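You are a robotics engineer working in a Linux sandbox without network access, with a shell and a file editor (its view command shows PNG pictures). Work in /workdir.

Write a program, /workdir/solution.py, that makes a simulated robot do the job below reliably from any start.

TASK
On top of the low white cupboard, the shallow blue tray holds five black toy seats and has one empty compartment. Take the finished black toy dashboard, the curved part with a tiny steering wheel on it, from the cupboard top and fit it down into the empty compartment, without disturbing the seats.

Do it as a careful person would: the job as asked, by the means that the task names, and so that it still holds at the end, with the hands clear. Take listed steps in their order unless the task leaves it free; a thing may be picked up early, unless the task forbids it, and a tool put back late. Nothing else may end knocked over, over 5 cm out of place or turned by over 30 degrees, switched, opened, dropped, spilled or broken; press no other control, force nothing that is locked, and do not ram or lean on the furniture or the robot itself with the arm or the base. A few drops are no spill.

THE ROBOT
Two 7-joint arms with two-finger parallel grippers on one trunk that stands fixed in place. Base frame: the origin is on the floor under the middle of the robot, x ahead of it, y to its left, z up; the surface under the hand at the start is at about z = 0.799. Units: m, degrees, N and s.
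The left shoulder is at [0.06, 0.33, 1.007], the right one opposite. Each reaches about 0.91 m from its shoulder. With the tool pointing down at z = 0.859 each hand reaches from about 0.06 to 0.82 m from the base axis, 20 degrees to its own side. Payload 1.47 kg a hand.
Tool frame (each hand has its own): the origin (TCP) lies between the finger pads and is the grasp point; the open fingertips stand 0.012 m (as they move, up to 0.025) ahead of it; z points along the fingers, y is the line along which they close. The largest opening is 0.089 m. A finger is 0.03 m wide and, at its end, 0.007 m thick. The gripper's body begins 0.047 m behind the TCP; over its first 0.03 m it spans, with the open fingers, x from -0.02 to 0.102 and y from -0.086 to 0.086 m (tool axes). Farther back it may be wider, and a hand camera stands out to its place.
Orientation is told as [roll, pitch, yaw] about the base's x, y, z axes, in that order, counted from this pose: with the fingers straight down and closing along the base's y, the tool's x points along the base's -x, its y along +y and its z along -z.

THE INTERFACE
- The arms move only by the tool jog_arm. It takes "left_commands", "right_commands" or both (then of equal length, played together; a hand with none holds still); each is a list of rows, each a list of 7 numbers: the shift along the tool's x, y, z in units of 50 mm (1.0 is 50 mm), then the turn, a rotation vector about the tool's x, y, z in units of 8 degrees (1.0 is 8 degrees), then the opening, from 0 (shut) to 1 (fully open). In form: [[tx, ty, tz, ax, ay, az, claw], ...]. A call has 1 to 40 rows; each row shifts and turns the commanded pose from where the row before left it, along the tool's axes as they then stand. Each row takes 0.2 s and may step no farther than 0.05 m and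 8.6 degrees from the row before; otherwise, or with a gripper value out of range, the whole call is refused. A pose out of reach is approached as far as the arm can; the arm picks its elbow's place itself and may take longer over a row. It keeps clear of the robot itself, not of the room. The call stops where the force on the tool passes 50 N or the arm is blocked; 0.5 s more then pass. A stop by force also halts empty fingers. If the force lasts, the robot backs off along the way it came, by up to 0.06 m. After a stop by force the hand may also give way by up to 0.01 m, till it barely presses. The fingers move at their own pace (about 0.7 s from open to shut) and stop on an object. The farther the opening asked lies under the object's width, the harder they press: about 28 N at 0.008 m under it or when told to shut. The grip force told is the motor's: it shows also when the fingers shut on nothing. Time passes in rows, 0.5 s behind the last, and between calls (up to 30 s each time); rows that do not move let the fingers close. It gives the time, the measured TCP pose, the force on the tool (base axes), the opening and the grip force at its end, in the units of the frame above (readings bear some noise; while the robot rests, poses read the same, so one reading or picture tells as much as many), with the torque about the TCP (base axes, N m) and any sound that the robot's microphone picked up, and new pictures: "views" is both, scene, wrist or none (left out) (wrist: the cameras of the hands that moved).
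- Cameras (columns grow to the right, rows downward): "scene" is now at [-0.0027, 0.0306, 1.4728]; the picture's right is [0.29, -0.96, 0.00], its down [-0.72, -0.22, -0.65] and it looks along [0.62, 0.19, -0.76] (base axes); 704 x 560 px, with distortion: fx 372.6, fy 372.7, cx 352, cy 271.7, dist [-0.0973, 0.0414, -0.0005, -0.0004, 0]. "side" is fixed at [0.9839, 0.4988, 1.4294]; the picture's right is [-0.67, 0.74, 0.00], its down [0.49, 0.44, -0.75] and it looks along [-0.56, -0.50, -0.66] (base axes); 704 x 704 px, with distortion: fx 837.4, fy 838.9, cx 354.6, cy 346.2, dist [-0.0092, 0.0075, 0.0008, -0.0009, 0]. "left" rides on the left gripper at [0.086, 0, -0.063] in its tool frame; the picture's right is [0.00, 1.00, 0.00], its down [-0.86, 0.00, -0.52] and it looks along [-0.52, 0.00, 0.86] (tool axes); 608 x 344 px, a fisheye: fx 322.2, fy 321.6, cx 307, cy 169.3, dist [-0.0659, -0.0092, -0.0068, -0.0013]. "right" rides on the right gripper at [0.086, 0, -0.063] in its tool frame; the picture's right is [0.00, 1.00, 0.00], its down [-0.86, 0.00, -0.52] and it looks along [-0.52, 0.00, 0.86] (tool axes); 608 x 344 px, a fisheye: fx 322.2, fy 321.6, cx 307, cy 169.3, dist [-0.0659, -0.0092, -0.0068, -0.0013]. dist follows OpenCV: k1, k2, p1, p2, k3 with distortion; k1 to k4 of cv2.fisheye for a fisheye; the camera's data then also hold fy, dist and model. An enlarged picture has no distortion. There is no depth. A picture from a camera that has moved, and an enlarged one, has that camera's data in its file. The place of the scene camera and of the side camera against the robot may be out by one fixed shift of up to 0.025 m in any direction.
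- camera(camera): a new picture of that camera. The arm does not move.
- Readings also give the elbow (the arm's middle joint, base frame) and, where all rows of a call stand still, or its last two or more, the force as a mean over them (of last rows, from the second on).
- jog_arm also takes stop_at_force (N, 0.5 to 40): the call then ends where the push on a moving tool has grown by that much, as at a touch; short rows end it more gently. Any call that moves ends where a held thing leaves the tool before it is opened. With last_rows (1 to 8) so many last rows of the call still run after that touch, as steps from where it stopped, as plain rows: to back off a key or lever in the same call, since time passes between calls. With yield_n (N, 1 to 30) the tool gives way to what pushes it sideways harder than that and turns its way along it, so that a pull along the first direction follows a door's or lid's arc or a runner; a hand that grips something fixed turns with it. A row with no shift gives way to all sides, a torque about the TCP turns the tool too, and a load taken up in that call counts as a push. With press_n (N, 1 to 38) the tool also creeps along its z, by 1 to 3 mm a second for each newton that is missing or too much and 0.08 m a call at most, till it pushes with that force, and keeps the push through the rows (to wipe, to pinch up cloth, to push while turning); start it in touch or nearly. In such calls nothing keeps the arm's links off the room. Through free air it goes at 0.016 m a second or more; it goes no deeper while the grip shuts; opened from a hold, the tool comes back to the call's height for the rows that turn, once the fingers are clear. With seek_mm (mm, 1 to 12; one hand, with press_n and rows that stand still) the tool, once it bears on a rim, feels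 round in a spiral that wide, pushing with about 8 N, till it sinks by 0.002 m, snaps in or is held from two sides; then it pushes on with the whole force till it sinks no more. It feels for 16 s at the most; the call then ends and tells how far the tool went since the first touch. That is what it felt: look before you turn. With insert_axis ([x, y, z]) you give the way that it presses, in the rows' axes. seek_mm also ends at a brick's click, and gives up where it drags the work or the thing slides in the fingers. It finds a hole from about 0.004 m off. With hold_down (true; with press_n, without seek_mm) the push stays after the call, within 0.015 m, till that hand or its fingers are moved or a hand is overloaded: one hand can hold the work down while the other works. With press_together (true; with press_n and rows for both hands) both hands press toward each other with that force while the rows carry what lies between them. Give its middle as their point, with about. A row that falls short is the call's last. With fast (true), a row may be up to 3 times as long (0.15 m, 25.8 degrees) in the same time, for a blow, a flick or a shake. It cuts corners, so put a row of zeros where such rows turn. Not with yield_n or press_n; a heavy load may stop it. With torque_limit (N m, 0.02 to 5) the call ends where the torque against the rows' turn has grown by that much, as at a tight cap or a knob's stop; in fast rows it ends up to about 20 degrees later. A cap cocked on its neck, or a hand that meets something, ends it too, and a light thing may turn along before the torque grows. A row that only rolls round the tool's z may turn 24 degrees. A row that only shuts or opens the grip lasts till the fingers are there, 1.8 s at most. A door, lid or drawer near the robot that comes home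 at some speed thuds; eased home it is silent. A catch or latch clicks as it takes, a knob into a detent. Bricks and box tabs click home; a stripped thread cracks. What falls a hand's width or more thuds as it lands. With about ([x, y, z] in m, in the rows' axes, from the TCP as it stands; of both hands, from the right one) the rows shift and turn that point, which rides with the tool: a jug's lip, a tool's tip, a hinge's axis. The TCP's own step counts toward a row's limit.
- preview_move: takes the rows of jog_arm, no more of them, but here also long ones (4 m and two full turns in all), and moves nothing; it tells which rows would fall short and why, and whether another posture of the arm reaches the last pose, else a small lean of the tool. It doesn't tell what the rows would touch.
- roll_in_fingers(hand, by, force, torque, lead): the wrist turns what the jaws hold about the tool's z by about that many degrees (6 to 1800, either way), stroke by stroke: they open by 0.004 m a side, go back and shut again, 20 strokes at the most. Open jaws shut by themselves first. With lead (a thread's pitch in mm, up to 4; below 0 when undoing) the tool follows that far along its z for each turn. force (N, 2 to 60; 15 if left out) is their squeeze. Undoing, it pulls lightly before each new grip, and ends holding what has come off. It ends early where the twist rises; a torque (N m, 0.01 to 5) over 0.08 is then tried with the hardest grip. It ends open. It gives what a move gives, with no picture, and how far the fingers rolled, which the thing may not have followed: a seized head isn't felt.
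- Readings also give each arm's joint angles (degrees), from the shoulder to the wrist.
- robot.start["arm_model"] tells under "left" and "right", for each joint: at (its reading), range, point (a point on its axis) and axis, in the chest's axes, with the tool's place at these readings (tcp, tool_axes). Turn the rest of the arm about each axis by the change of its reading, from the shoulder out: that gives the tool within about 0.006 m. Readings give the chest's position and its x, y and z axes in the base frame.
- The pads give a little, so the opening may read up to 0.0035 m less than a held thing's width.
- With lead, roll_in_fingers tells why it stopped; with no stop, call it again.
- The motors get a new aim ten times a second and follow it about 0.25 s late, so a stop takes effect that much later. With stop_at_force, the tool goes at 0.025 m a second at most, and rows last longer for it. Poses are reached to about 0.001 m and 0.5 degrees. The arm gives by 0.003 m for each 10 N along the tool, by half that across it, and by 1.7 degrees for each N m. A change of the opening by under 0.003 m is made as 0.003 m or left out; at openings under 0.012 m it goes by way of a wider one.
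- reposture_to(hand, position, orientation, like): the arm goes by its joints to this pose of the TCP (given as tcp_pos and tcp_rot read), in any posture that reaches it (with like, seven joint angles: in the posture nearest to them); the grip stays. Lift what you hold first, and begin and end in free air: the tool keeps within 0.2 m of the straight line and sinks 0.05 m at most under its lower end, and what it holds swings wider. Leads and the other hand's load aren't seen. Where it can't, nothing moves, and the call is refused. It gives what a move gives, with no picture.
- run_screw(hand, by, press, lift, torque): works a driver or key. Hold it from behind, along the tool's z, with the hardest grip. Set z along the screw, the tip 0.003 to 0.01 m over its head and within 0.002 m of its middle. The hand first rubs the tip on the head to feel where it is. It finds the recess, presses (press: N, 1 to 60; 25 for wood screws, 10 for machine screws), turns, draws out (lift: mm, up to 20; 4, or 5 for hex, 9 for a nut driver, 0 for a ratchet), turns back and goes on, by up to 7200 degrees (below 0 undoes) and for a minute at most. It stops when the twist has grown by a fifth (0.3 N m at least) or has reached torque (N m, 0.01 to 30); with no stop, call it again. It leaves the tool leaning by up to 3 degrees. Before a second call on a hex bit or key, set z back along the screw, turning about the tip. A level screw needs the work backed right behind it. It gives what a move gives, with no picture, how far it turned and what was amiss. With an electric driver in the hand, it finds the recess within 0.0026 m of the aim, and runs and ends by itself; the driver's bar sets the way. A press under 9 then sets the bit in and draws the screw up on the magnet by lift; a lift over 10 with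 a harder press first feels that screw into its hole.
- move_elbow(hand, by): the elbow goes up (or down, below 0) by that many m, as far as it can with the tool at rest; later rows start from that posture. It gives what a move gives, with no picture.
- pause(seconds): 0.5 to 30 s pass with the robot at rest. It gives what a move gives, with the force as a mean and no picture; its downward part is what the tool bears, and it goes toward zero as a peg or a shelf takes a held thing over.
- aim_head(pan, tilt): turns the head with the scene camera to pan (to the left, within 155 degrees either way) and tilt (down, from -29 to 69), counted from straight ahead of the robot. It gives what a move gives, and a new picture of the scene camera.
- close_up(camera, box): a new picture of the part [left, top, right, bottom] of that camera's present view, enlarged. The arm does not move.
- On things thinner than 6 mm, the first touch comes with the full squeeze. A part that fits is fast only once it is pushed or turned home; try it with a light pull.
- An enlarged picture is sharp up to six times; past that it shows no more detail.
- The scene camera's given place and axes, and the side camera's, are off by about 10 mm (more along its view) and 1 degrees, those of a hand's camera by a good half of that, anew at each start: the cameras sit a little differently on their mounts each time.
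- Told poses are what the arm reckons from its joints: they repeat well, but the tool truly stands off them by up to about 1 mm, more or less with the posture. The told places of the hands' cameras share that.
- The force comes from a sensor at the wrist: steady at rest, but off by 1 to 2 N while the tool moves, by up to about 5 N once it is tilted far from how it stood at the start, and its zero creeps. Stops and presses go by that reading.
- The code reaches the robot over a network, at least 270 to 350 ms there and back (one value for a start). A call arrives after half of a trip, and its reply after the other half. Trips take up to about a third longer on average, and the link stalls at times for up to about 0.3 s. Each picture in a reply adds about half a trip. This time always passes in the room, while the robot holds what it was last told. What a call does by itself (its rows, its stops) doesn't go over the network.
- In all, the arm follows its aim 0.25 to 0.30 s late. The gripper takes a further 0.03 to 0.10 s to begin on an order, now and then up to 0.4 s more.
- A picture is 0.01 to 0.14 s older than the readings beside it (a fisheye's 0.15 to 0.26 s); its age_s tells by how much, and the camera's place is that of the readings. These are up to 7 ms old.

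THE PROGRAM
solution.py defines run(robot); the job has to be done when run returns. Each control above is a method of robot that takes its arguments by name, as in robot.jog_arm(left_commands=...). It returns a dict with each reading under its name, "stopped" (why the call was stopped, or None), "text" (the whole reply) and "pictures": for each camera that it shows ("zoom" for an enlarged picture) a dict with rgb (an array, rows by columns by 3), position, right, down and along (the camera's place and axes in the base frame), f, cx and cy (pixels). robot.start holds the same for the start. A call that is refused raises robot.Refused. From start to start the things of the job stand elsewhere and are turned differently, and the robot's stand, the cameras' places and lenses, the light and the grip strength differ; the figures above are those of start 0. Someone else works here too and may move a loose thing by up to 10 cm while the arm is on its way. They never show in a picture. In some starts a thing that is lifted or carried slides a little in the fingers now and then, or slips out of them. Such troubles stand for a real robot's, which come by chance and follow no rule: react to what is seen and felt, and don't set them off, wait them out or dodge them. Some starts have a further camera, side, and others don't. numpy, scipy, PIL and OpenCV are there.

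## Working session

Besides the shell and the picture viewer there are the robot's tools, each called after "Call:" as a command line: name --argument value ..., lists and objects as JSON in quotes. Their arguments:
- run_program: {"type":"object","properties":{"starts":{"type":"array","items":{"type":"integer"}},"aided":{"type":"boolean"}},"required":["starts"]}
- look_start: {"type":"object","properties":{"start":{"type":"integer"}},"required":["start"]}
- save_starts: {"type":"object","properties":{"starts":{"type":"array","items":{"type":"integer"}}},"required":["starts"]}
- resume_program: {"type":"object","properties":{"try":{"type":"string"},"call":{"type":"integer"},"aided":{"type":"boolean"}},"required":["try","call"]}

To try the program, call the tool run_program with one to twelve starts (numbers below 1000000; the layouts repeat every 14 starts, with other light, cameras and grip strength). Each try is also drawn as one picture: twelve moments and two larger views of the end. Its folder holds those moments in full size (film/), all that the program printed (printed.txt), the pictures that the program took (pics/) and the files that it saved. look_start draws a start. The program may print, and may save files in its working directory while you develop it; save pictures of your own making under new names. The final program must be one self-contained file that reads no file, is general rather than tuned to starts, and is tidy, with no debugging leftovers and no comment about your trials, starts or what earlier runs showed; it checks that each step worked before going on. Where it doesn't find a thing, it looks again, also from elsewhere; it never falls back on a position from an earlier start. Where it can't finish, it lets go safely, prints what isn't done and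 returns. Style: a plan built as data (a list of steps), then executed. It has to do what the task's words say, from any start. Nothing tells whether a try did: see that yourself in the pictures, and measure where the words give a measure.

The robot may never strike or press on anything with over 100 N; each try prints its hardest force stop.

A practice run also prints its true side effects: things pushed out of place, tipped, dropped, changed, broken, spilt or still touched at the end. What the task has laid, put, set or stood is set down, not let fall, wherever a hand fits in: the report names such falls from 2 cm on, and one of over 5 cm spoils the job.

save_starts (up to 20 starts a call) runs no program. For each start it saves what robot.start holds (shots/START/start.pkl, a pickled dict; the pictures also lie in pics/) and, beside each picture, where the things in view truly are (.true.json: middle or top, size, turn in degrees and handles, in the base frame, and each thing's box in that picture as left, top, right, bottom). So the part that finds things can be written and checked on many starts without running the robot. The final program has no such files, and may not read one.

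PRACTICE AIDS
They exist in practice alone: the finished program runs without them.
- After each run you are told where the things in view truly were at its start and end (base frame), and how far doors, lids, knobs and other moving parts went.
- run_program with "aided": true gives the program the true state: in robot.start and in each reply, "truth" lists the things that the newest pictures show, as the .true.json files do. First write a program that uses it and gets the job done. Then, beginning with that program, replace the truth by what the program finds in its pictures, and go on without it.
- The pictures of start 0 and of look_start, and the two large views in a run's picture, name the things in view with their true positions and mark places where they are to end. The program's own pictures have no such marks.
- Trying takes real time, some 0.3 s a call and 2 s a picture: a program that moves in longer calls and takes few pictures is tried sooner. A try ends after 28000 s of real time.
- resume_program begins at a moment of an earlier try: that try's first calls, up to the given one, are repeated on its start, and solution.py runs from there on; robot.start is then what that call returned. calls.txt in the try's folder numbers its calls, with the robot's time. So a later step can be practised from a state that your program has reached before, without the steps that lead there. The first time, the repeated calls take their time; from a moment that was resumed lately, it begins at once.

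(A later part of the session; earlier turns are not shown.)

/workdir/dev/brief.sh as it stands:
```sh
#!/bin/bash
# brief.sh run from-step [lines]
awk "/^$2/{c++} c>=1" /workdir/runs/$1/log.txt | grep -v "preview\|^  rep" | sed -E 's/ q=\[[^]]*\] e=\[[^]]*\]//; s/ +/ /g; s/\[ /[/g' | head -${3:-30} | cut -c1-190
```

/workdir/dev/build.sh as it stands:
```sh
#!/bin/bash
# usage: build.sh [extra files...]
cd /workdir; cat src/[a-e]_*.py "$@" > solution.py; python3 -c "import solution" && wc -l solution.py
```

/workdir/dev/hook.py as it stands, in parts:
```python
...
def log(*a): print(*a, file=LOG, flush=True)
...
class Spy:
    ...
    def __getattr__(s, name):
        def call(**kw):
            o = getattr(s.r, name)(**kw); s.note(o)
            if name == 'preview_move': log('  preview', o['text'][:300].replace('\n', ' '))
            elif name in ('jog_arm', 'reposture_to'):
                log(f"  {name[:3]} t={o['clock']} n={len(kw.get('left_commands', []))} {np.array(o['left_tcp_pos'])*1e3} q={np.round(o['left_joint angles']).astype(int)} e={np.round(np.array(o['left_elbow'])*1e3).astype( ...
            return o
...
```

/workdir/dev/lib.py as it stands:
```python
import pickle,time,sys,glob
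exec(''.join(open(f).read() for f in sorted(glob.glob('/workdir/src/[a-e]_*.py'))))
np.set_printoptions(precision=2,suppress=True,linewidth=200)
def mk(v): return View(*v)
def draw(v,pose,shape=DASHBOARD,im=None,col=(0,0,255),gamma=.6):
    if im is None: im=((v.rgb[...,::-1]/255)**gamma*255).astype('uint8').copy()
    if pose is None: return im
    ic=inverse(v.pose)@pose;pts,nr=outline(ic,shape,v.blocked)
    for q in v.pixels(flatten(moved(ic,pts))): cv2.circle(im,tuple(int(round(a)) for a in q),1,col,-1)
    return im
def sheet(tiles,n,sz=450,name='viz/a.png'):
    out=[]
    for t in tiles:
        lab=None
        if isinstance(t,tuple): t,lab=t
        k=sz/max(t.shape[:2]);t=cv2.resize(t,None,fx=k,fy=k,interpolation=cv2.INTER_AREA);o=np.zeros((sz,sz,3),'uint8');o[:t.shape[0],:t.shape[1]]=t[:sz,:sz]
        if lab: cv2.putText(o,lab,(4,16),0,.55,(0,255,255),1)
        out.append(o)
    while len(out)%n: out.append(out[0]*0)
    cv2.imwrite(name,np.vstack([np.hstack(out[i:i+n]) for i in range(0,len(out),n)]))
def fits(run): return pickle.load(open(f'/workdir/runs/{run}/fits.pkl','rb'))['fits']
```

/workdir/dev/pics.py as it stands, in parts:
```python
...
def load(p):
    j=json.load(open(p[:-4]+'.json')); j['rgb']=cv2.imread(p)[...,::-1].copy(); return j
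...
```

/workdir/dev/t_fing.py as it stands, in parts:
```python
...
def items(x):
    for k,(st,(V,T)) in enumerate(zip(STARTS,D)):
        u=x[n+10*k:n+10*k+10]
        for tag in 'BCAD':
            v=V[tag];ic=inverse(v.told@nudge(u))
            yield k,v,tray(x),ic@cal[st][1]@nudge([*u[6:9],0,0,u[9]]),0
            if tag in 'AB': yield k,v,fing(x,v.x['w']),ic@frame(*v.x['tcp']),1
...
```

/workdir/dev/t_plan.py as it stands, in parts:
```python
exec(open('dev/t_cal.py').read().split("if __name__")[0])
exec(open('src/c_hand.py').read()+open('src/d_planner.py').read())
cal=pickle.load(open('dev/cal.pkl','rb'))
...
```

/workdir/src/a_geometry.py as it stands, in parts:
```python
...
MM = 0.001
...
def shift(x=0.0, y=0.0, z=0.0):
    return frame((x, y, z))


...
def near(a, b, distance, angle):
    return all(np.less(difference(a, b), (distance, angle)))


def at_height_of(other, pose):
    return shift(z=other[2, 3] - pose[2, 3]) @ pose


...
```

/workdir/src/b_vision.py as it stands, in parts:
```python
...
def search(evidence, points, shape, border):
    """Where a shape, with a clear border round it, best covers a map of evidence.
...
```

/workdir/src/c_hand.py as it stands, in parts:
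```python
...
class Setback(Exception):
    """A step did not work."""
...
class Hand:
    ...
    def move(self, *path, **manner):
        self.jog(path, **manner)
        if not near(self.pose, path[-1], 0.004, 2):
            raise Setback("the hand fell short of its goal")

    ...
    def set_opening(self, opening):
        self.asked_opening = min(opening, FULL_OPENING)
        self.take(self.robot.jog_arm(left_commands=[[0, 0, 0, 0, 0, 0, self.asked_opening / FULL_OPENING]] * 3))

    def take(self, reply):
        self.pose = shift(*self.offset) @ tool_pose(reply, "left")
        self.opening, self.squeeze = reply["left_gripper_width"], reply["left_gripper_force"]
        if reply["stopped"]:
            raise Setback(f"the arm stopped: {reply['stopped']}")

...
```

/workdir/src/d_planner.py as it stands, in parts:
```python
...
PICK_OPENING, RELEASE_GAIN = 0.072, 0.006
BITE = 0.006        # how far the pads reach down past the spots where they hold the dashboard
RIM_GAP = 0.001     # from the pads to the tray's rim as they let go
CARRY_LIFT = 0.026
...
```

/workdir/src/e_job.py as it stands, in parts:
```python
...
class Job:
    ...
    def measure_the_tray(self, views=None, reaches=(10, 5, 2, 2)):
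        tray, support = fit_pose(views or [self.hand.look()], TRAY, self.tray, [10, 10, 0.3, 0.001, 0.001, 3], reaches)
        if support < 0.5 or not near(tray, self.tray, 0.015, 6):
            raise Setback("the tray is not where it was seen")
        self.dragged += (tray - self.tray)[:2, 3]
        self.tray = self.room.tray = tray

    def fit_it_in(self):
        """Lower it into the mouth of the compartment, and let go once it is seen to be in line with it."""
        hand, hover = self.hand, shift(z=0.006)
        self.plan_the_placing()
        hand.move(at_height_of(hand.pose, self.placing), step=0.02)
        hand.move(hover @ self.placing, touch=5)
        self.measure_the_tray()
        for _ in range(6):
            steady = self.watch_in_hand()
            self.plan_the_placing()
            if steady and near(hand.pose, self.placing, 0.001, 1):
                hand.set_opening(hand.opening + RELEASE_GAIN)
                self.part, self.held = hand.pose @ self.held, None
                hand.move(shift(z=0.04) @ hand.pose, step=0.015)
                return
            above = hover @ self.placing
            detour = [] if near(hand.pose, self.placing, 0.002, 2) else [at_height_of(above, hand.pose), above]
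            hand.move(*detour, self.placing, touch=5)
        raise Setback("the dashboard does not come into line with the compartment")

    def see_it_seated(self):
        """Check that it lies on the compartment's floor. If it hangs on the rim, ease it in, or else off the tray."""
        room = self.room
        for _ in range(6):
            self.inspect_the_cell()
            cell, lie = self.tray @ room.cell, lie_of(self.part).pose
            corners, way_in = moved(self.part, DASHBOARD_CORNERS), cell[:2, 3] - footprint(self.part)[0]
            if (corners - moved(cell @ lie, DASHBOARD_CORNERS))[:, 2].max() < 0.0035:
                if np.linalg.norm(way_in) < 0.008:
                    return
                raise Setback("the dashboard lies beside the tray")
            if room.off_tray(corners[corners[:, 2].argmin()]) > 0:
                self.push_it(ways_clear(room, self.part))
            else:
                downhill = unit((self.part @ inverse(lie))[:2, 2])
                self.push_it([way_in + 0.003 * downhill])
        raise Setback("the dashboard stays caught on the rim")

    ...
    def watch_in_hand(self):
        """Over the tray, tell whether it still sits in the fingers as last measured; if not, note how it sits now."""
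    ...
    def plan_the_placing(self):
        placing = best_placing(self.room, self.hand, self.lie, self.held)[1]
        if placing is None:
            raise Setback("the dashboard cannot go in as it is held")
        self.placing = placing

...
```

```bash
cd /workdir; cat > dev/t_force.py <<'E'
import glob,re,sys,numpy as np
for run in sorted(sum([glob.glob('runs/'+a+'*') for a in sys.argv[1:]],[])):
    try: L=open(run+'/log.txt').read()
    except: continue
    if 'fit_it_in' not in L: continue
    S=L.split('fit_it_in')[-1]; A=S.split('see_it_seated')[0]
    J=[(float(re.search(r'w=([\d.]+)',l)[1]),eval(re.search(r'F=(\[.*?\])',l)[1])[2],float(re.search(r'\[(.*?)\]',l)[1].split()[2])) for l in A.split('\n') if l.startswith('  jog')]
    T=[np.array(re.search(r'\[(.*?)\]',l)[1].split(),float) for l in S.split('\n') if 'fit tray' in l]
    dep=re.findall(r'depth (\S+)',A)
    print(run[5:].replace('start',''),'F',[j[1] for j in J],'z',J[-2][2],'trayz',T[0][2],'dep',dep[-1:],'moved %.1f'%(np.linalg.norm((T[1]-T[0])[:2]) if len(T)>1 else -1))
E
python3 dev/t_force.py 030 019 020 014
```

```text
014_48 F [0.0, 0.1, 0.0, -0.3, -0.2, -0.3, -0.1, -0.3, -0.4, -0.5, -0.5, -0.4] z 830.8 trayz 800.5 dep [] moved -1.0
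014_49 F [0.1, 0.2, 0.0, 0.0, 0.2, 0.0, 0.0, -0.1, -0.2, 0.1, 0.1, 0.2] z 832.4 trayz 800.9 dep [] moved -1.0
014_50 F [1.3, 1.2, 1.0, 1.2, 1.1, 0.8, 1.2, 1.3, 1.0, 1.6, 1.7, 1.1] z 830.6 trayz 800.3 dep [] moved -1.0
014_51 F [-0.3, -0.2, -0.4, -0.4, -0.4, -0.1, -0.3, -0.4, -0.2, -0.2, -0.4, -0.2] z 833.0 trayz 801.2 dep [] moved -1.0
014_52 F [-0.8, -0.8, -0.6, -0.6, -0.7, -0.7, -1.1, -0.6, -1.0, -1.2, -1.1, -0.9] z 830.2 trayz 800.8 dep [] moved -1.0
014_53 F [0.0, 0.1, -0.2, -0.2, -0.3, -0.3, -0.1, -0.3, -0.4, -0.1, -0.1, -0.5] z 830.9 trayz 800.7 dep [] moved -1.0
014_54 F [-0.1, -0.3, -0.3, 2.7, -0.2, -0.1, -0.4, -0.2, -0.2, 0.0, -0.1, -0.3] z 854.2 trayz 800.2 dep [] moved -1.0
014_55 F [0.7, 0.5, 0.5, 0.3, 0.6, 0.5, 0.7, 0.5, 0.8, 0.2, 0.5, 0.4] z 829.1 trayz 800.3 dep [] moved -1.0
014_56 F [-0.1, 0.1, 0.1, 0.2, 0.0, 0.3, 0.0, 0.1, -0.1, 0.0, -0.1, 0.0] z 833.4 trayz 801.0 dep [] moved -1.0
014_57 F [2.3, 2.2, 2.2, 2.3, 2.2, 2.2, 2.0, 2.1, 2.0, 1.8, 1.6] z 852.9 trayz 799.1 dep [] moved -1.0
014_58 F [0.2, 0.3, 0.3, 0.3, 0.2, 0.2, 0.4, 0.2, 0.6, 2.0, 0.7, 0.3] z 831.6 trayz 799.7 dep [] moved -1.0
014_59 F [-0.1, -0.1, 0.1, -0.2, 0.0, 0.4, 0.1, 0.0, -0.1, 0.1, 0.0, -0.1] z 829.6 trayz 800.5 dep [] moved -1.0
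019_44 F [-0.4, -0.3, -0.3] z 851.5 trayz 801.3 dep [] moved -1.0
019_50 F [0.6, 0.9, 0.9, 0.4] z 844.2 trayz 800.4 dep ['5.7'] moved 0.4
019_52 F [-0.4, 0.3, -0.5, -0.8] z 842.2 trayz 800.8 dep ['2.8'] moved 1.7
019_57 F [2.3, 2.7, 2.3, 2.3] z 840.8 trayz 799.6 dep ['4.1'] moved 0.6
019_59 F [-0.4, -0.2, -0.3, -0.2] z 842.3 trayz 800.3 dep ['3.7'] moved 0.5
019_60 F [1.2, 1.5, 1.1, 0.8] z 843.2 trayz 800.1 dep ['3.4'] moved 0.2
020_44 F [-0.2, -0.3, -0.5, -0.2] z 843.7 trayz 801.4 dep ['4.3'] moved 2.2
030_100 F [-0.2, -0.1, 0.5, 2.2, 0.8, 0.2] z 842.6 trayz 800.0 dep ['3.3'] moved 3.6
030_101 F [-0.1, 0.1, 1.1, 0.1, -0.2] z 842.0 trayz 800.7 dep ['4.2'] moved 0.4
030_102 F [0.5, 0.6, 0.6, 0.7, 0.4] z 844.0 trayz 800.9 dep ['2.9'] moved 0.3
030_103 F [1.1, 0.8, 0.5, 0.8, 0.6] z 844.1 trayz 800.4 dep ['3.4'] moved 0.2
030_104 F [0.4, 0.7, 1.8, 2.6, 1.3, 0.5] z 843.0 trayz 801.2 dep ['3.0'] moved 4.0
030_105 F [0.1, 0.2, 0.6, 0.5, 0.3] z 844.0 trayz 801.6 dep ['4.4'] moved 0.8
030_106 F [-0.2, -0.1, 1.1, 0.0, -0.2] z 841.9 trayz 800.6 dep ['5.3'] moved 3.2
030_107 F [0.8, 0.8, 0.1, 0.6, 0.6] z 843.4 trayz 800.4 dep ['3.7'] moved 0.8
030_108 F [-0.4, -0.3, -0.4, -0.4, -0.3] z 842.9 trayz 799.1 dep ['5.3'] moved 0.3
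030_109 F [1.0, 1.1, 1.3, 1.3, 1.1] z 843.8 trayz 800.4 dep ['2.3'] moved 0.4
030_110 F [0.2, 0.6, 0.4, 0.5, 0.3] z 843.0 trayz 800.9 dep ['3.6'] moved 0.1
030_111 F [0.7, 0.8, 1.1, 1.0, 0.8] z 840.9 trayz 800.2 dep ['3.9'] moved 0.0
```

```bash
cd /workdir; python3 -c "
import json,glob
f=sorted(glob.glob('shots/2/pics/*scene*.true.json')+glob.glob('shots/2/*scene*.true.json'))[0]
d=json.load(open(f)); d=d if isinstance(d,list) else d.get('things',d)
seen=set()
for t in d:
    if t['name'] not in seen: seen.add(t['name']); print({k:v for k,v in t.items() if k!='box'})
"; head -c 600 runs/030_start100/calls.txt
```

```text
{'name': 'finished toy dashboard', 'centre': [0.533, 0.043, 0.804], 'size': [0.055, 0.016, 0.033], 'yaw': -55.0, 'tilt': 66, 'foot_top_z': [0.79, 0.818]}
{'name': 'front right cell of the blue packing tray', 'top': [0.689, -0.037, 0.802], 'size': [0.06, 0.039], 'yaw': -90.0}
{'name': 'parts bin', 'centre': [0.69, -0.2, 0.862], 'size': [0.15, 0.235, 0.125], 'yaw': -93.0, 'tilt': 0, 'foot_top_z': [0.8, 0.925], 'handles': [[0.576, -0.194, 0.865]]}
{'name': 'yellow weighing dish', 'centre': [0.6, 0.285, 0.81], 'size': [0.094, 0.076, 0.02], 'yaw': -86.0, 'tilt': 0, 'foot_top_z': [0.8, 0.82]}
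{'name': 'toy rear seat', 'centre': [0.69, 0.029, 0.809], 'size': [0.046, 0.027, 0.014], 'yaw': -90.0, 'tilt': 0, 'foot_top_z': [0.802, 0.816]}
{'name': 'blue packing tray', 'centre': [0.71, 0.025, 0.808], 'size': [0.188, 0.084, 0.016], 'yaw': -90.0, 'tilt': 0, 'foot_top_z': [0.8, 0.816]}
1 1.8 s reposture_to
2 3.3 s jog_arm
3 7.3 s reposture_to
4 8.8 s aim_head
5 10.5 s jog_arm
6 13.4 s jog_arm
7 13.8 s camera
8 17.1 s jog_arm
9 17.4 s camera
10 22.4 s jog_arm
11 22.9 s camera
12 26.6 s jog_arm
13 27.0 s camera
14 29.3 s jog_arm
15 29.7 s camera
16 35.2 s jog_arm
17 35.6 s camera
18 36.4 s close_up
19 41.4 s jog_arm
20 43.1 s jog_arm
21 48.6 s reposture_to
22 49.0 s preview_move
23 50.7 s jog_arm
24 52.4 s jog_arm
25 52.8 s close_up
26 55.7 s jog_arm
27 56.0 s close_up
28 58.1 s jog_arm
29 58.5 s close_up
30 60.5 s jog_arm
31 62.3 s jog_arm
32 62.7 s close_up
33 66.1 s jog_arm
```

```bash
cd /workdir; python3 - <<'E'
def sub(f,a,b):
    s=open(f).read(); assert s.count(a)==1,(f,a,s.count(a)); open(f,'w').write(s.replace(a,b))
J='src/e_job.py'
s=open(J).read(); a=s.index('    def fit_it_in(self):'); b=s.index('    def see_it_seated(self):')
s=s[:a]+'''    def fit_it_in(self):
        """Lower it into the mouth of the compartment, and let go once it is seen to be in line with it.

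        Pads that bear on the rim would drag the tray as they open, so the rim's height is corrected by feel.
        """
        hand, hover = self.hand, shift(z=0.006)
        self.plan_the_placing()
        hand.move(at_height_of(hand.pose, self.placing), step=0.02)
        hand.move(hover @ self.placing, touch=5)
        self.measure_the_tray()
        unloaded, bearing = hand.upward_force(), False
        for _ in range(7):
            steady = self.watch_in_hand()
            self.plan_the_placing()
            if steady and not bearing and near(hand.pose, self.placing, 0.001, 1):
                hand.set_opening(hand.opening + RELEASE_GAIN)
                self.part, self.held = hand.pose @ self.held, None
                hand.move(shift(z=0.04) @ hand.pose, step=0.015)
                return
            above = hover @ self.placing
            detour = [] if near(hand.pose, self.placing, 0.002, 2) else [at_height_of(above, hand.pose), above]
            with contextlib.suppress(Setback):
                hand.move(*detour, self.placing, touch=4)
            bearing = hand.upward_force() > unloaded + 0.35
            if bearing:
                self.tray = self.room.tray = shift(z=(hand.pose - self.placing)[2, 3] + MM) @ self.tray
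        raise Setback("the dashboard does not come into line with the compartment")

'''+s[b:]
open(J,'w').write(s)
sub('src/c_hand.py','''    def take(self, reply):''','''    def upward_force(self):
        return self.robot.pause(seconds=0.5)["left_force"][2]

    def take(self, reply):''')
sub('src/d_planner.py','RIM_GAP = 0.001     #','RIM_GAP = 0.0014    #')
sub('dev/hook.py',"            elif name in ('jog_arm'","            elif name == 'pause': log('  pause', o['left_force'], np.array(o['left_tcp_pos'])*1e3)\n            elif name in ('jog_arm'")
E
dev/build.sh dev/hook.py
```

```text
1220 solution.py
```

Call:
run_program --starts '[100,104,106,112,113,114,115,116,117,118]'

```text
start 100: the program ran to its end; ended at 123 s after 58 calls; force stops 0; side effects: none; picture: runs/031_start100/film.png
truly, at the start (base frame, m): finished toy dashboard middle [0.533, 0.043, 0.804], turned -55.0 degrees; front right cell of the blue packing tray top [0.689, -0.037, 0.802], turned -90.0 degrees; yellow weighing dish middle [0.6, 0.285, 0.81], turned -86.0 degrees; parts bin middle [0.69, -0.2, 0.862], turned -93.0 degrees; toy rear seat middle [0.69, 0.091, 0.809], turned -90.0 degrees; toy rear seat middle [0.69, 0.029, 0.809], turned -90.0 degrees; toy rear seat middle [0.731, 0.091, 0.809], turned -90.0 degrees; blue packing tray middle [0.71, 0.025, 0.808], turned -90.0 degrees; toy rear seat middle [0.731, 0.029, 0.809], turned -90.0 degrees; toy rear seat middle [0.731, -0.033, 0.809], turned -90.0 degrees; tape dispenser middle [0.79, 0.32, 0.836], turned -80.0 degrees
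truly, at the end (base frame, m): finished toy dashboard middle [0.688, -0.038, 0.806], turned -103.0 degrees; front right cell of the blue packing tray top [0.69, -0.037, 0.802], turned -90.0 degrees; toy rear seat middle [0.69, 0.029, 0.809], turned -90.0 degrees; toy rear seat middle [0.69, 0.091, 0.809], turned -90.0 degrees; blue packing tray middle [0.71, 0.025, 0.808], turned -90.0 degrees; toy rear seat middle [0.731, 0.029, 0.809], turned -90.0 degrees; toy rear seat middle [0.731, 0.091, 0.809], turned -90.0 degrees; toy rear seat middle [0.731, -0.033, 0.809], turned -90.0 degrees; yellow weighing dish middle [0.6, 0.285, 0.81], turned -86.0 degrees; parts bin middle [0.69, -0.2, 0.862], turned -93.0 degrees
truly, parts that move: right supply cupboard door turns from 0 (shut) to 108 (open) degrees: 0 at the start, 0 to 0 on the way, 0 at the end; left supply cupboard door turns from 0 (shut) to 108 (open) degrees: 0 at the start, 0 to 0 on the way, 0 at the end
Done: the dashboard lies in the compartment.

start 104: the program ran to its end; ended at 120 s after 55 calls; force stops 0; side effects: none; picture: runs/031_start104/film.png
truly, at the start (base frame, m): finished toy dashboard middle [0.606, 0.187, 0.804], turned 129.0 degrees; front right cell of the blue packing tray top [0.757, -0.002, 0.802], turned -90.0 degrees; yellow weighing dish middle [0.668, 0.32, 0.81], turned -86.0 degrees; parts bin middle [0.69, -0.2, 0.862], turned -93.0 degrees; toy rear seat middle [0.758, 0.126, 0.809], turned -90.0 degrees
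truly, at the end (base frame, m): finished toy dashboard middle [0.757, -0.002, 0.806], turned 90.0 degrees; front right cell of the blue packing tray top [0.758, -0.002, 0.802], turned -90.0 degrees; toy rear seat middle [0.758, 0.064, 0.809], turned -90.0 degrees; toy rear seat middle [0.758, 0.126, 0.809], turned -90.0 degrees; blue packing tray middle [0.778, 0.06, 0.808], turned -90.0 degrees; toy rear seat middle [0.799, 0.064, 0.809], turned -90.0 degrees; toy rear seat middle [0.799, 0.126, 0.809], turned -90.0 degrees; toy rear seat middle [0.799, 0.002, 0.809], turned -90.0 degrees; yellow weighing dish middle [0.668, 0.32, 0.81], turned -86.0 degrees; parts bin middle [0.69, -0.2, 0.862], turned -93.0 degrees; tape dispenser middle [0.79, 0.32, 0.836], turned -80.0 degrees
truly, parts that move: left supply cupboard door turns from 0 (shut) to 108 (open) degrees: 0 at the start, 0 to 0 on the way, 0 at the end
Done: the dashboard lies in the compartment.

start 106: the program ran to its end; ended at 123 s after 55 calls; force stops 0; side effects: none; picture: runs/031_start106/film.png
truly, at the start (base frame, m): finished toy dashboard middle [0.732, 0.072, 0.804], turned -110.0 degrees; front right cell of the blue packing tray top [0.789, 0.013, 0.802], turned -90.0 degrees; yellow weighing dish middle [0.7, 0.335, 0.81], turned -86.0 degrees
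truly, at the end (base frame, m): finished toy dashboard middle [0.79, 0.013, 0.806], turned -90.0 degrees; front right cell of the blue packing tray top [0.789, 0.013, 0.802], turned -90.0 degrees; toy rear seat middle [0.79, 0.079, 0.809], turned -90.0 degrees; toy rear seat middle [0.79, 0.141, 0.809], turned -90.0 degrees; blue packing tray middle [0.81, 0.075, 0.808], turned -90.0 degrees; toy rear seat middle [0.831, 0.079, 0.809], turned -90.0 degrees; toy rear seat middle [0.831, 0.141, 0.809], turned -90.0 degrees; toy rear seat middle [0.831, 0.017, 0.809], turned -90.0 degrees; yellow weighing dish middle [0.7, 0.335, 0.81], turned -86.0 degrees; tape dispenser middle [0.89, 0.27, 0.836], turned -80.0 degrees
truly, parts that move: left supply cupboard door turns from 0 (shut) to 108 (open) degrees: 0 at the start, 0 to 0 on the way, 0 at the end
Done: the dashboard lies in the compartment.

start 112: the program ran to its end; ended at 120 s after 55 calls; force stops 0; side effects: none; picture: runs/031_start112/film.png
truly, at the start (base frame, m): finished toy dashboard middle [0.665, 0.235, 0.804], turned 151.0 degrees; front right cell of the blue packing tray top [0.74, -0.002, 0.802], turned -90.0 degrees; parts bin middle [0.69, -0.2, 0.862], turned -93.0 degrees; yellow weighing dish middle [0.651, 0.32, 0.81], turned -86.0 degrees; toy rear seat middle [0.741, 0.064, 0.809], turned -90.0 degrees; toy rear seat middle [0.782, 0.002, 0.809], turned -90.0 degrees; blue packing tray middle [0.761, 0.06, 0.808], turned -90.0 degrees; toy rear seat middle [0.741, 0.126, 0.809], turned -90.0 degrees; toy rear seat middle [0.782, 0.064, 0.809], turned -90.0 degrees
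truly, at the end (base frame, m): finished toy dashboard middle [0.741, -0.003, 0.806], turned 90.0 degrees; front right cell of the blue packing tray top [0.74, -0.002, 0.802], turned -90.0 degrees; toy rear seat middle [0.741, 0.064, 0.809], turned -90.0 degrees; toy rear seat middle [0.741, 0.126, 0.809], turned -90.0 degrees; blue packing tray middle [0.761, 0.06, 0.808], turned -90.0 degrees; toy rear seat middle [0.782, 0.064, 0.809], turned -90.0 degrees; toy rear seat middle [0.782, 0.126, 0.809], turned -90.0 degrees; toy rear seat middle [0.782, 0.002, 0.809], turned -90.0 degrees; yellow weighing dish middle [0.651, 0.32, 0.81], turned -86.0 degrees; parts bin middle [0.69, -0.2, 0.862], turned -93.0 degrees; tape dispenser middle [0.79, 0.32, 0.836], turned -80.0 degrees
truly, parts that move: left supply cupboard door turns from 0 (shut) to 108 (open) degrees: 0 at the start, 0 to 0 on the way, 0 at the end
Done: the dashboard lies in the compartment.

start 113: the program ran to its end; ended at 167 s after 80 calls; force stops 0; side effects: none; picture: runs/031_start113/film.png
truly, at the start (base frame, m): finished toy dashboard middle [0.59, -0.034, 0.804], turned 4.0 degrees; front right cell of the blue packing tray top [0.739, -0.067, 0.802], turned -90.0 degrees; yellow weighing dish middle [0.65, 0.255, 0.81], turned -86.0 degrees; parts bin middle [0.74, -0.2, 0.862], turned -93.0 degrees; toy rear seat middle [0.74, 0.061, 0.809], turned -90.0 degrees; toy rear seat middle [0.74, -0.001, 0.809], turned -90.0 degrees; toy rear seat middle [0.781, 0.061, 0.809], turned -90.0 degrees; blue packing tray middle [0.76, -0.005, 0.808], turned -90.0 degrees; toy rear seat middle [0.781, -0.063, 0.809], turned -90.0 degrees; toy rear seat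 middle [0.781, -0.001, 0.809], turned -90.0 degrees
truly, at the end (base frame, m): finished toy dashboard middle [0.74, -0.07, 0.806], turned -103.0 degrees; front right cell of the blue packing tray top [0.739, -0.067, 0.802], turned -90.0 degrees; toy rear seat middle [0.74, 0.061, 0.809], turned -90.0 degrees; toy rear seat middle [0.74, -0.001, 0.809], turned -90.0 degrees; blue packing tray middle [0.76, -0.005, 0.808], turned -90.0 degrees; toy rear seat middle [0.781, 0.061, 0.809], turned -90.0 degrees; toy rear seat middle [0.781, -0.001, 0.809], turned -90.0 degrees; toy rear seat middle [0.781, -0.063, 0.809], turned -90.0 degrees; yellow weighing dish middle [0.65, 0.255, 0.81], turned -86.0 degrees; parts bin middle [0.74, -0.2, 0.862], turned -93.0 degrees
truly, parts that move: right supply cupboard door turns from 0 (shut) to 108 (open) degrees: 0 at the start, 0 to 0 on the way, 0 at the end; left supply cupboard door turns from 0 (shut) to 108 (open) degrees: 0 at the start, 0 to 0 on the way, 0 at the end
Could not carry it to the tray: the arm stopped: stopped in row 13 (left hand): the held thing left the tool; the commanded pose is now the measured one
Done: the dashboard lies in the compartment.

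start 114: the program ran to its end; ended at 126 s after 58 calls; force stops 0; side effects: none; picture: runs/031_start114/film.png
truly, at the start (base frame, m): finished toy dashboard middle [0.533, 0.043, 0.804], turned -55.0 degrees; front right cell of the blue packing tray top [0.689, -0.037, 0.802], turned -90.0 degrees; yellow weighing dish middle [0.6, 0.285, 0.81], turned -86.0 degrees; parts bin middle [0.69, -0.2, 0.862], turned -93.0 degrees; toy rear seat middle [0.69, 0.091, 0.809], turned -90.0 degrees; toy rear seat middle [0.69, 0.029, 0.809], turned -90.0 degrees; toy rear seat middle [0.731, 0.091, 0.809], turned -90.0 degrees; blue packing tray middle [0.71, 0.025, 0.808], turned -90.0 degrees; toy rear seat middle [0.731, -0.033, 0.809], turned -90.0 degrees; toy rear seat middle [0.731, 0.029, 0.809], turned -90.0 degrees; tape dispenser middle [0.79, 0.32, 0.836], turned -80.0 degrees
truly, at the end (base frame, m): finished toy dashboard middle [0.688, -0.039, 0.806], turned -104.0 degrees; front right cell of the blue packing tray top [0.69, -0.037, 0.802], turned -90.0 degrees; toy rear seat middle [0.69, 0.029, 0.809], turned -90.0 degrees; toy rear seat middle [0.69, 0.091, 0.809], turned -90.0 degrees; blue packing tray middle [0.71, 0.025, 0.808], turned -90.0 degrees; toy rear seat middle [0.731, 0.029, 0.809], turned -90.0 degrees; toy rear seat middle [0.731, 0.091, 0.809], turned -90.0 degrees; toy rear seat middle [0.731, -0.033, 0.809], turned -90.0 degrees; yellow weighing dish middle [0.6, 0.285, 0.81], turned -86.0 degrees; parts bin middle [0.69, -0.2, 0.862], turned -93.0 degrees
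truly, parts that move: right supply cupboard door turns from 0 (shut) to 108 (open) degrees: 0 at the start, 0 to 0 on the way, 0 at the end; left supply cupboard door turns from 0 (shut) to 108 (open) degrees: 0 at the start, 0 to 0 on the way, 0 at the end
Done: the dashboard lies in the compartment.

start 115: the program ran to its end; ended at 118 s after 55 calls; force stops 0; side effects: none; picture: runs/031_start115/film.png
truly, at the start (base frame, m): finished toy dashboard middle [0.574, 0.229, 0.804], turned 111.0 degrees; front right cell of the blue packing tray top [0.739, -0.01, 0.802], turned -90.0 degrees; yellow weighing dish middle [0.65, 0.312, 0.81], turned -86.0 degrees
truly, at the end (base frame, m): finished toy dashboard middle [0.739, -0.011, 0.806], turned 91.0 degrees; front right cell of the blue packing tray top [0.739, -0.01, 0.802], turned -90.0 degrees; toy rear seat middle [0.74, 0.056, 0.809], turned -90.0 degrees; toy rear seat middle [0.74, 0.118, 0.809], turned -90.0 degrees; blue packing tray middle [0.76, 0.052, 0.808], turned -90.0 degrees; toy rear seat middle [0.781, 0.056, 0.809], turned -90.0 degrees; toy rear seat middle [0.781, 0.118, 0.809], turned -90.0 degrees; toy rear seat middle [0.781, -0.006, 0.809], turned -90.0 degrees; yellow weighing dish middle [0.65, 0.312, 0.81], turned -86.0 degrees; tape dispenser middle [0.84, 0.27, 0.836], turned -80.0 degrees; parts bin middle [0.74, -0.25, 0.862], turned -93.0 degrees
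truly, parts that move: left supply cupboard door turns from 0 (shut) to 108 (open) degrees: 0 at the start, 0 to 0 on the way, 0 at the end
Done: the dashboard lies in the compartment.

start 116: the program ran to its end; ended at 121 s after 55 calls; force stops 0; side effects: none; picture: runs/031_start116/film.png
truly, at the start (base frame, m): finished toy dashboard middle [0.584, 0.19, 0.804], turned 52.0 degrees; front right cell of the blue packing tray top [0.689, 0.064, 0.802], turned -90.0 degrees; parts bin middle [0.69, -0.2, 0.862], turned -93.0 degrees; toy rear seat middle [0.69, 0.13, 0.809], turned -90.0 degrees; toy rear seat middle [0.731, 0.068, 0.809], turned -90.0 degrees; yellow weighing dish middle [0.6, 0.386, 0.81], turned -86.0 degrees; blue packing tray middle [0.71, 0.126, 0.808], turned -90.0 degrees; toy rear seat middle [0.731, 0.13, 0.809], turned -90.0 degrees; toy rear seat middle [0.69, 0.192, 0.809], turned -90.0 degrees; toy rear seat middle [0.731, 0.192, 0.809], turned -90.0 degrees
truly, at the end (base frame, m): finished toy dashboard middle [0.69, 0.064, 0.806], turned 90.0 degrees; front right cell of the blue packing tray top [0.689, 0.064, 0.802], turned -90.0 degrees; toy rear seat middle [0.69, 0.13, 0.809], turned -90.0 degrees; toy rear seat middle [0.69, 0.192, 0.809], turned -90.0 degrees; blue packing tray middle [0.71, 0.126, 0.808], turned -90.0 degrees; toy rear seat middle [0.731, 0.13, 0.809], turned -90.0 degrees; toy rear seat middle [0.731, 0.192, 0.809], turned -90.0 degrees; toy rear seat middle [0.731, 0.068, 0.809], turned -90.0 degrees; yellow weighing dish middle [0.6, 0.386, 0.81], turned -86.0 degrees; tape dispenser middle [0.79, 0.32, 0.836], turned -80.0 degrees; parts bin middle [0.69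, -0.2, 0.862], turned -93.0 degrees
truly, parts that move: left supply cupboard door turns from 0 (shut) to 108 (open) degrees: 0 at the start, 0 to 0 on the way, 0 at the end
Done: the dashboard lies in the compartment.

start 117: the program ran to its end; ended at 310 s after 112 calls; force stops 0; side effects: none; picture: runs/031_start117/film.png
truly, at the start (base frame, m): finished toy dashboard middle [0.54, 0.052, 0.804], turned -167.0 degrees; front right cell of the blue packing tray top [0.689, -0.042, 0.802], turned -90.0 degrees; parts bin middle [0.69, -0.2, 0.862], turned -93.0 degrees; yellow weighing dish middle [0.6, 0.28, 0.81], turned -86.0 degrees; toy rear seat middle [0.69, 0.024, 0.809], turned -90.0 degrees; toy rear seat middle [0.731, -0.038, 0.809], turned -90.0 degrees; blue packing tray middle [0.71, 0.02, 0.808], turned -90.0 degrees; toy rear seat middle [0.731, 0.024, 0.809], turned -90.0 degrees; toy rear seat middle [0.69, 0.086, 0.809], turned -90.0 degrees
truly, at the end (base frame, m): finished toy dashboard middle [0.689, -0.037, 0.806], turned -104.0 degrees; front right cell of the blue packing tray top [0.69, -0.037, 0.802], turned -90.0 degrees; toy rear seat middle [0.69, 0.091, 0.809], turned -89.0 degrees; toy rear seat middle [0.692, 0.031, 0.809], turned -89.0 degrees; blue packing tray middle [0.71, 0.025, 0.808], turned -90.0 degrees; toy rear seat middle [0.732, 0.03, 0.809], turned -89.0 degrees; toy rear seat middle [0.733, 0.094, 0.809], turned -88.0 degrees; toy rear seat middle [0.735, -0.03, 0.809], turned -87.0 degrees; yellow weighing dish middle [0.6, 0.28, 0.81], turned -86.0 degrees; parts bin middle [0.69, -0.2, 0.862], turned -93.0 degrees
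truly, parts that move: left supply cupboard door turns from 0 (shut) to 108 (open) degrees: 0 at the start, 0 to 0 on the way, 0 at the end; right supply cupboard door turns from 0 (shut) to 108 (open) degrees: 0 at the start, 0 to 0 on the way, 0 at the end
Done: the dashboard lies in the compartment.

start 118: the program ran to its end; ended at 121 s after 55 calls; force stops 0; side effects: none; picture: runs/031_start118/film.png
truly, at the start (base frame, m): finished toy dashboard middle [0.606, 0.187, 0.804], turned 129.0 degrees; front right cell of the blue packing tray top [0.757, -0.002, 0.802], turned -90.0 degrees; parts bin middle [0.69, -0.2, 0.862], turned -93.0 degrees; yellow weighing dish middle [0.668, 0.32, 0.81], turned -86.0 degrees; toy rear seat middle [0.758, 0.064, 0.809], turned -90.0 degrees; toy rear seat middle [0.799, 0.002, 0.809], turned -90.0 degrees; blue packing tray middle [0.778, 0.06, 0.808], turned -90.0 degrees
truly, at the end (base frame, m): finished toy dashboard middle [0.757, -0.002, 0.806], turned 90.0 degrees; front right cell of the blue packing tray top [0.757, -0.002, 0.802], turned -90.0 degrees; toy rear seat middle [0.758, 0.064, 0.809], turned -90.0 degrees; toy rear seat middle [0.758, 0.126, 0.809], turned -90.0 degrees; blue packing tray middle [0.778, 0.06, 0.808], turned -90.0 degrees; toy rear seat middle [0.799, 0.064, 0.809], turned -90.0 degrees; toy rear seat middle [0.799, 0.126, 0.809], turned -90.0 degrees; toy rear seat middle [0.799, 0.002, 0.809], turned -90.0 degrees; yellow weighing dish middle [0.668, 0.32, 0.81], turned -86.0 degrees; parts bin middle [0.69, -0.2, 0.862], turned -93.0 degrees; tape dispenser middle [0.79, 0.32, 0.836], turned -80.0 degrees
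truly, parts that move: left supply cupboard door turns from 0 (shut) to 108 (open) degrees: 0 at the start, 0 to 0 on the way, 0 at the end
Done: the dashboard lies in the compartment.
```

```bash
cd /workdir; dev/brief.sh 031_start117 carry_it 75; python3 dev/t_force.py 031; grep -h pause runs/031_start1{00,14,04}/log.txt
```

```text
carry_it
 jog t=66.2 n=13 [617.7 -25.7 854.7] w=55.4 g=16.8 F=[0.1, 0.2, 0.2] 
 fit part s=0.86 [624.2 -24.2 824.6] [-0.1 0.5 -104.3] d=[-0. 0. -1.1] [0.2 0.3 -0.4] None
measure_the_tray
 fit tray s=0.99 [710.6 20.1 799.8] [0. 0. 90.] d=[-0.2 0.2 -0.3] [0. 0. 0.] 
fit_it_in
 jog t=69.2 n=5 [679. -41.3 854.4] w=55.4 g=16.7 F=[0.4, 0.3, -0.2] 
 jog t=70.5 n=2 [678.7 -41.8 848.5] w=55.4 g=16.7 F=[-0.1, 0.0, 0.3] 
 fit tray s=0.91 [710.8 20. 799.9] [0. 0. 90.] d=[-0.1 -0.3 0.1] [0. 0. -0.] 
 pause [-0.1, 0.0, 0.2] [678.9 -41.7 848.6]
 fit faint s=0.59 [685.8 -41.3 818.5] [2.1 -1.2 -103.4] d=[0.2 0.2 -0.4] [2.1 -1.2 0.6] None
 off placing [4.8 0.7 -4.4] [0. -0. -0.1] in cell [-0.5 0.4] depth -2.0
 jog t=75.0 n=4 [680.7 -41.1 842.9] w=55.4 g=17.3 F=[0.1, 0.2, 0.0] 
 pause [0.1, 0.1, -0.1] [680.6 -41.1 842.7]
 fit faint s=0.65 [687.4 -40.4 812.1] [1.1 0.1 -106. ] d=[-0. 0. -1.1] [0.9 0.1 0.1] None
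 off placing [0.8 -0.5 -0.1] [-0. 0.2 0. ] in cell [0.4 -0.6] depth 3.8
 jog t=78.4 n=2 [680.5 -40.3 840.2] w=55.4 g=17.3 F=[-0.1, 0.5, 0.7] stopped in row 2 (left hand): the force on the tool changed by as much as was asked; the commanded pose now lies on the r
 pause [-0.1, 0.5, -0.2] [679.4 -41.7 839.9]
 fit faint s=0.63 [686.1 -40.8 808.9] [1.3 0.4 -106. ] d=[0. 0.1 -0. ] [0.5 0. 0. ] None
 off placing [-2.7 0.3 0.9] [0.2 0.9 0.3] in cell [-0. 0.7] depth 7.2
 jog t=82.5 n=4 [680.5 -41.8 842.4] w=55.4 g=16.8 F=[0.0, 0.4, 0.3] 
 pause [0.2, 0.4, 0.2] [680.4 -41.9 842.3]
 fit faint s=0.63 [686.5 -41.2 811.2] [1.6 -1.3 -105.9] d=[0.2 0.2 -0.1] [1.6 -1.4 0.2] None
 off placing [-0.3 0.4 0. ] [0.1 -0. 0.1] in cell [-0.3 0.2] depth 5.3
 jog t=86.4 n=3 [680.4 -41.9 842.3] w=61.6 g=0.0 F=[0.1, 0.2, 0.4] 
 jog t=88.1 n=4 [680.4 -42. 882.5] w=61.6 g=0.1 F=[0.1, 0.2, 0.4] 
see_it_seated
 jog t=89.8 n=4 [681.2 -41.2 970.1] w=61.6 g=0.0 F=[0.0, 0.3, -0.1] 
 jog t=91.4 n=3 [681.1 -41.3 969.6] w=88.5 g=0.0 F=[0.0, 0.4, -0.1] 
 jog t=92.9 n=4 [662.1 -28.2 978.9] w=88.5 g=0.0 F=[0.0, 0.2, 0.2] 
 jog t=96.8 n=6 [533.6 50.2 952.9] w=88.5 g=0.0 F=[0.2, -0.1, -0.2] 
 fit tray s=1.00 [710.9 24.6 799.9] [0. 0. 90.1] d=[4.6 -0. -0. ] [0. -0. 0.1] 
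 fit faint s=0.63 [685.7 -41.7 804.6] [-6.3 -7.4 -106.9] d=[3.3 7.2 -3.1] [-3.3 -22.1 -11.6] None
 found 28 cpu 28.5 in cell [-4.2 4.7 2.7] [-6.3 -7.4 163.1] tray [710.9 24.6 799.9] [0. 0. 90.1]
 push [3.5 6.4] (36.0, '[663.3 -70.9 843.8] [180. -50. -30.6]', array([4.8, 8.8]), 17.3) cpu=4.9
 jog t=130.0 n=3 [534. 50. 953.2] w=0.0 g=21.1 F=[0.2, 0.0, 0.0] 
 jog t=131.3 n=2 [534. 50.5 969.2] w=0.0 g=20.9 F=[0.3, 0.1, -0.2] 
 jog t=133.0 n=4 [533.7 50.6 1079.7] w=0.0 g=21.3 F=[0.2, -0.1, 0.1] 
 jog t=139.8 n=5 [661.3 -71.8 992.6] w=0.0 g=21.0 F=[0.0, 0.4, 0.1] 
 jog t=141.8 n=5 [662.9 -70.7 868.4] w=0.0 g=20.9 F=[0.2, 0.1, -0.3] 
 jog t=146.6 n=20 [666. -62.9 844. ] w=0.0 g=20.7 F=[-0.2, 0.4, 0.1] 
 jog t=148.3 n=4 [661.6 -71.3 883.3] w=0.0 g=21.1 F=[-0.1, 0.7, -0.4] 
 jog t=150.2 n=4 [661.7 -71.7 968.7] w=0.0 g=20.8 F=[0.5, 0.2, 0.0] 
 jog t=152.4 n=3 [661.9 -71. 968.5] w=88.9 g=0.1 F=[0.2, 0.3, -0.3] 
 jog t=154.1 n=4 [653.3 -17.5 982.8] w=88.9 g=0.0 F=[0.4, 0.3, 0.0] 
 jog t=158.0 n=7 [534.2 53.2 953.2] w=88.9 g=0.1 F=[0.1, 0.5, 0.3] 
 fit tray s=1.00 [710.7 24.9 799.4] [0. -0. 90.1] d=[0.3 0.2 -0.5] [0. -0. 0.] 
 fit faint s=0.65 [687.4 -39.1 803.7] [-6.6 -7.5 -105.9] d=[0.2 0.4 -4.5] [-10.8 6.9 -16. ] None
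 found 15 cpu 28.3 in cell [-1.9 2.9 2.3] [-6.6 -7.5 164. ] tray [710.7 24.9 799.4] [0. -0. 90.1]
 push [1.5 4. ] (33.9, '[667.6 -54.8 841.8] [180. -50. -10.5]', array([2.4, 6.6]), 15.3) cpu=4.6
 jog t=191.2 n=3 [534.3 53.2 953.2] w=0.0 g=19.9 F=[0.2, 0.4, 0.2] 
 jog t=192.5 n=2 [534.1 53.1 969. ] w=0.0 g=20.2 F=[0.3, 0.3, -0.4] 
 jog t=194.2 n=4 [533.1 53.7 1079.8] w=0.0 g=20.7 F=[0.2, 0.5, -0.1] 
 jog t=199.6 n=5 [667.3 -54.7 992.2] w=0.0 g=19.5 F=[0.5, 0.3, 0.2] 
 jog t=201.5 n=5 [665.8 -55.9 866.3] w=0.0 g=19.8 F=[0.1, 0.0, 0.1] 
 jog t=206.0 n=18 [669.4 -48.2 842. ] w=0.0 g=20.3 F=[0.4, 0.1, 0.3] 
 jog t=207.7 n=4 [666.6 -55.7 881.2] w=0.0 g=20.4 F=[0.1, 0.4, -0.2] 
 jog t=209.3 n=4 [666.6 -55.5 969.1] w=0.0 g=20.6 F=[0.3, 0.5, 0.0] 
 jog t=211.4 n=3 [666.7 -55.5 969.1] w=88.9 g=0.0 F=[0.1, 0.5, -0.1] 
 jog t=213.3 n=5 [653.8 -16.6 983.2] w=88.9 g=0.1 F=[-0.3, 0.3, -0.2] 
 jog t=218.1 n=7 [533.7 53.9 952.3] w=88.9 g=0.0 F=[-0.2, 0.0, 0.1] 
 fit tray s=1.00 [711.7 25.2 799.3] [0. -0. 90.6] d=[0.4 -1. -0.1] [-0. -0. 0.5] 
 fit faint s=0.60 [690.2 -38.9 803.9] [3.2 -4.9 -102.5] d=[4.3 -1.1 0. ] [-26.5 -10.7 -9. ] None
 found 17 cpu 29.1 in cell [-1.9 1.7 2.6] [3.2 -4.9 166.9] tray [711.7 25.2 799.3] [0. -0. 90.6]
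 push [-3.7 5.6] (34.5, '[698.2 -40. 840.6] [180. -25. 9.7]', array([-5.5, 8.4]), 13.0) cpu=4.8
 jog t=251.2 n=3 [533.9 53.6 952.3] w=0.0 g=22.5 F=[-0.3, 0.1, 0.3] 
 jog t=252.6 n=2 [534. 53.8 969.9] w=0.0 g=22.2 F=[0.0, 0.4, -0.1] 
 jog t=254.2 n=4 [533.4 54.5 1079.7] w=0.0 g=22.8 F=[0.1, 0.2, -0.6] 
 jog t=260.8 n=6 [697.4 -40.4 990.1] w=0.0 g=22.4 F=[0.2, 0.4, -0.3] 
 jog t=262.7 n=5 [697.4 -39.2 865.4] w=0.0 g=22.9 F=[0.5, 0.2, 0.0] 
 jog t=267.3 n=19 [693.1 -33. 842.1] w=0.0 g=22.9 F=[0.4, 0.2, 0.3] 
 jog t=269.0 n=3 [696.6 -40.8 880.9] w=0.0 g=23.1 F=[0.1, 0.4, 0.0] 
 jog t=270.8 n=4 [695.9 -40.3 969. ] w=0.0 g=22.9 F=[0.1, 0.0, 0.3] 
 jog t=272.9 n=3 [696. -40.2 969. ] w=88.9 g=0.0 F=[0.1, 0.1, 0.4] 
 jog t=275.3 n=7 [655.3 -16.3 983. ] w=88.9 g=0.1 F=[0.0, 0.4, -0.2] 
031_100 F [0.1, -0.1, 0.0, -0.3, -0.4, -0.6] z 843.9 trayz 800.1 dep ['4.7'] moved 0.6
031_104 F [0.5, 0.5, 0.5, 0.5, 0.3] z 844.8 trayz 801.4 dep ['2.3'] moved 0.3
031_106 F [-0.1, -0.1, -0.2, -0.1, -0.2] z 843.1 trayz 800.6 dep ['2.5'] moved 0.3
031_112 F [3.0, 3.0, 2.8, 3.0, 2.8] z 841.7 trayz 800.3 dep ['3.9'] moved 0.2
031_113 F [-0.1, 0.5, 0.3, 0.5, 0.5] z 841.3 trayz 800.3 dep ['4.2'] moved 0.7
031_114 F [0.5, 0.1, 0.5, 0.2, 0.1, 0.1] z 843.3 trayz 800.2 dep ['4.3'] moved 0.5
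031_115 F [0.0, 0.1, -0.1, 0.1, 0.0] z 843.7 trayz 800.5 dep ['2.6'] moved 0.6
031_116 F [-1.2, -1.2, -1.3, -1.4, -1.3] z 844.5 trayz 801.7 dep ['2.9'] moved 0.9
031_117 F [-0.2, 0.3, 0.0, 0.7, 0.3, 0.4, 0.4] z 842.3 trayz 799.9 dep ['5.3'] moved 4.6
031_118 F [-0.4, -1.0, -0.6, -0.8, -0.8] z 842.7 trayz 800.3 dep ['5.0'] moved 0.8
  pause [0.2, 0.2, -0.3] [681.2 -38.7 849.1]
  pause [0.2, 0.3, 0.2] [681.3 -38.  843. ]
  pause [0.2, 0.2, -0.4] [680.9 -37.9 843.9]
  pause [0.2, 0.2, 0.1] [681.9 -36.6 849.2]
  pause [0.1, 0.3, 0.6] [682.1 -36.6 842.4]
  pause [0.0, 0.2, 0.0] [682.2 -36.5 843.3]
  pause [-0.6, -0.1, 0.7] [756.1  -4.6 849.2]
  pause [-0.7, -0.6, 0.5] [755.3  -3.9 844.8]
```

```bash
cd /workdir; awk '/^fit_it_in/{c++} c>=1' runs/031_start117/log.txt | head -20 | grep -v "fit \|off" | cut -c1-420; sed -n 30,50p runs/031_start117/calls.txt; ls runs/031_start117; python3 - <<'E'
exec(open('dev/lib.py').read())
D=pickle.load(open('runs/031_start117/fits.pkl','rb'))
for f in D['fits']:
    if f['step']=='fit_it_in': 
        t=f['views'][0][2]; print(t[:3,3]*1e3, Rotation.from_matrix(t[:3,:3]).as_euler('xyz',degrees=True), f['views'][0][0].get('age_s'))
E
```

```text
fit_it_in
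  jog t=69.2 n=5 [679.  -41.3 854.4] q=[ 44  49   0  80 102 -23 -82] e=[ 244  152 1160] w=55.4 g=16.7 F=[0.4, 0.3, -0.2] 
  jog t=70.5 n=2 [678.7 -41.8 848.5] q=[ 45  50  -2  80 101 -22 -80] e=[ 242  149 1157] w=55.4 g=16.7 F=[-0.1, 0.0, 0.3] 
  pause [-0.1, 0.0, 0.2] [678.9 -41.7 848.6]
  jog t=75.0 n=4 [680.7 -41.1 842.9] q=[ 54  50 -15  85  98 -13 -70] e=[ 222  132 1159] w=55.4 g=17.3 F=[0.1, 0.2, 0.0] 
  pause [0.1, 0.1, -0.1] [680.6 -41.1 842.7]
  jog t=78.4 n=2 [680.5 -40.3 840.2] q=[ 53  50 -14  84 100 -14 -73] e=[ 224  133 1158] w=55.4 g=17.3 F=[-0.1, 0.5, 0.7] stopped in row 2 (left hand): the force on the tool changed by as much as was asked; the commanded pose now lies on the row's line, as far along as the tool got
  pause [-0.1, 0.5, -0.2] [679.4 -41.7 839.9]
  jog t=82.5 n=4 [680.5 -41.8 842.4] q=[ 43  49   1  81  99 -21 -81] e=[ 248  156 1158] w=55.4 g=16.8 F=[0.0, 0.4, 0.3] 
  pause [0.2, 0.4, 0.2] [680.4 -41.9 842.3]
  jog t=86.4 n=3 [680.4 -41.9 842.3] q=[ 43  49   1  81  99 -21 -81] e=[ 248  155 1158] w=61.6 g=0.0 F=[0.1, 0.2, 0.4] 
30 60.3 s jog_arm
31 62.0 s jog_arm
32 62.4 s close_up
33 66.2 s jog_arm
34 66.6 s close_up
35 67.2 s camera
36 69.2 s jog_arm
37 70.5 s jog_arm
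38 70.9 s camera
39 72.4 s pause
40 72.8 s close_up
41 75.0 s jog_arm
42 76.3 s pause
43 76.7 s close_up
44 78.4 s jog_arm
45 79.7 s pause
46 80.1 s close_up
47 82.5 s jog_arm
48 83.9 s pause
49 84.3 s close_up
50 86.4 s jog_arm
calls.txt
film
film.png
fits.pkl
log.txt
pics
printed.txt
solution.py
[680.06 -41.39 848.71] [178.99 -50.14 -12.74] 0.183
[680.16 -41.41 848.71] [178.98 -50.15 -12.72] 0.204
[681.82 -40.54 842.99] [179.06 -50.32 -14.97] 0.188
[680.56 -41.02 839.81] [179.42 -50.11 -15.28] 0.177
[681.4  -41.28 842.23] [179.09 -49.24 -15.04] 0.198
```

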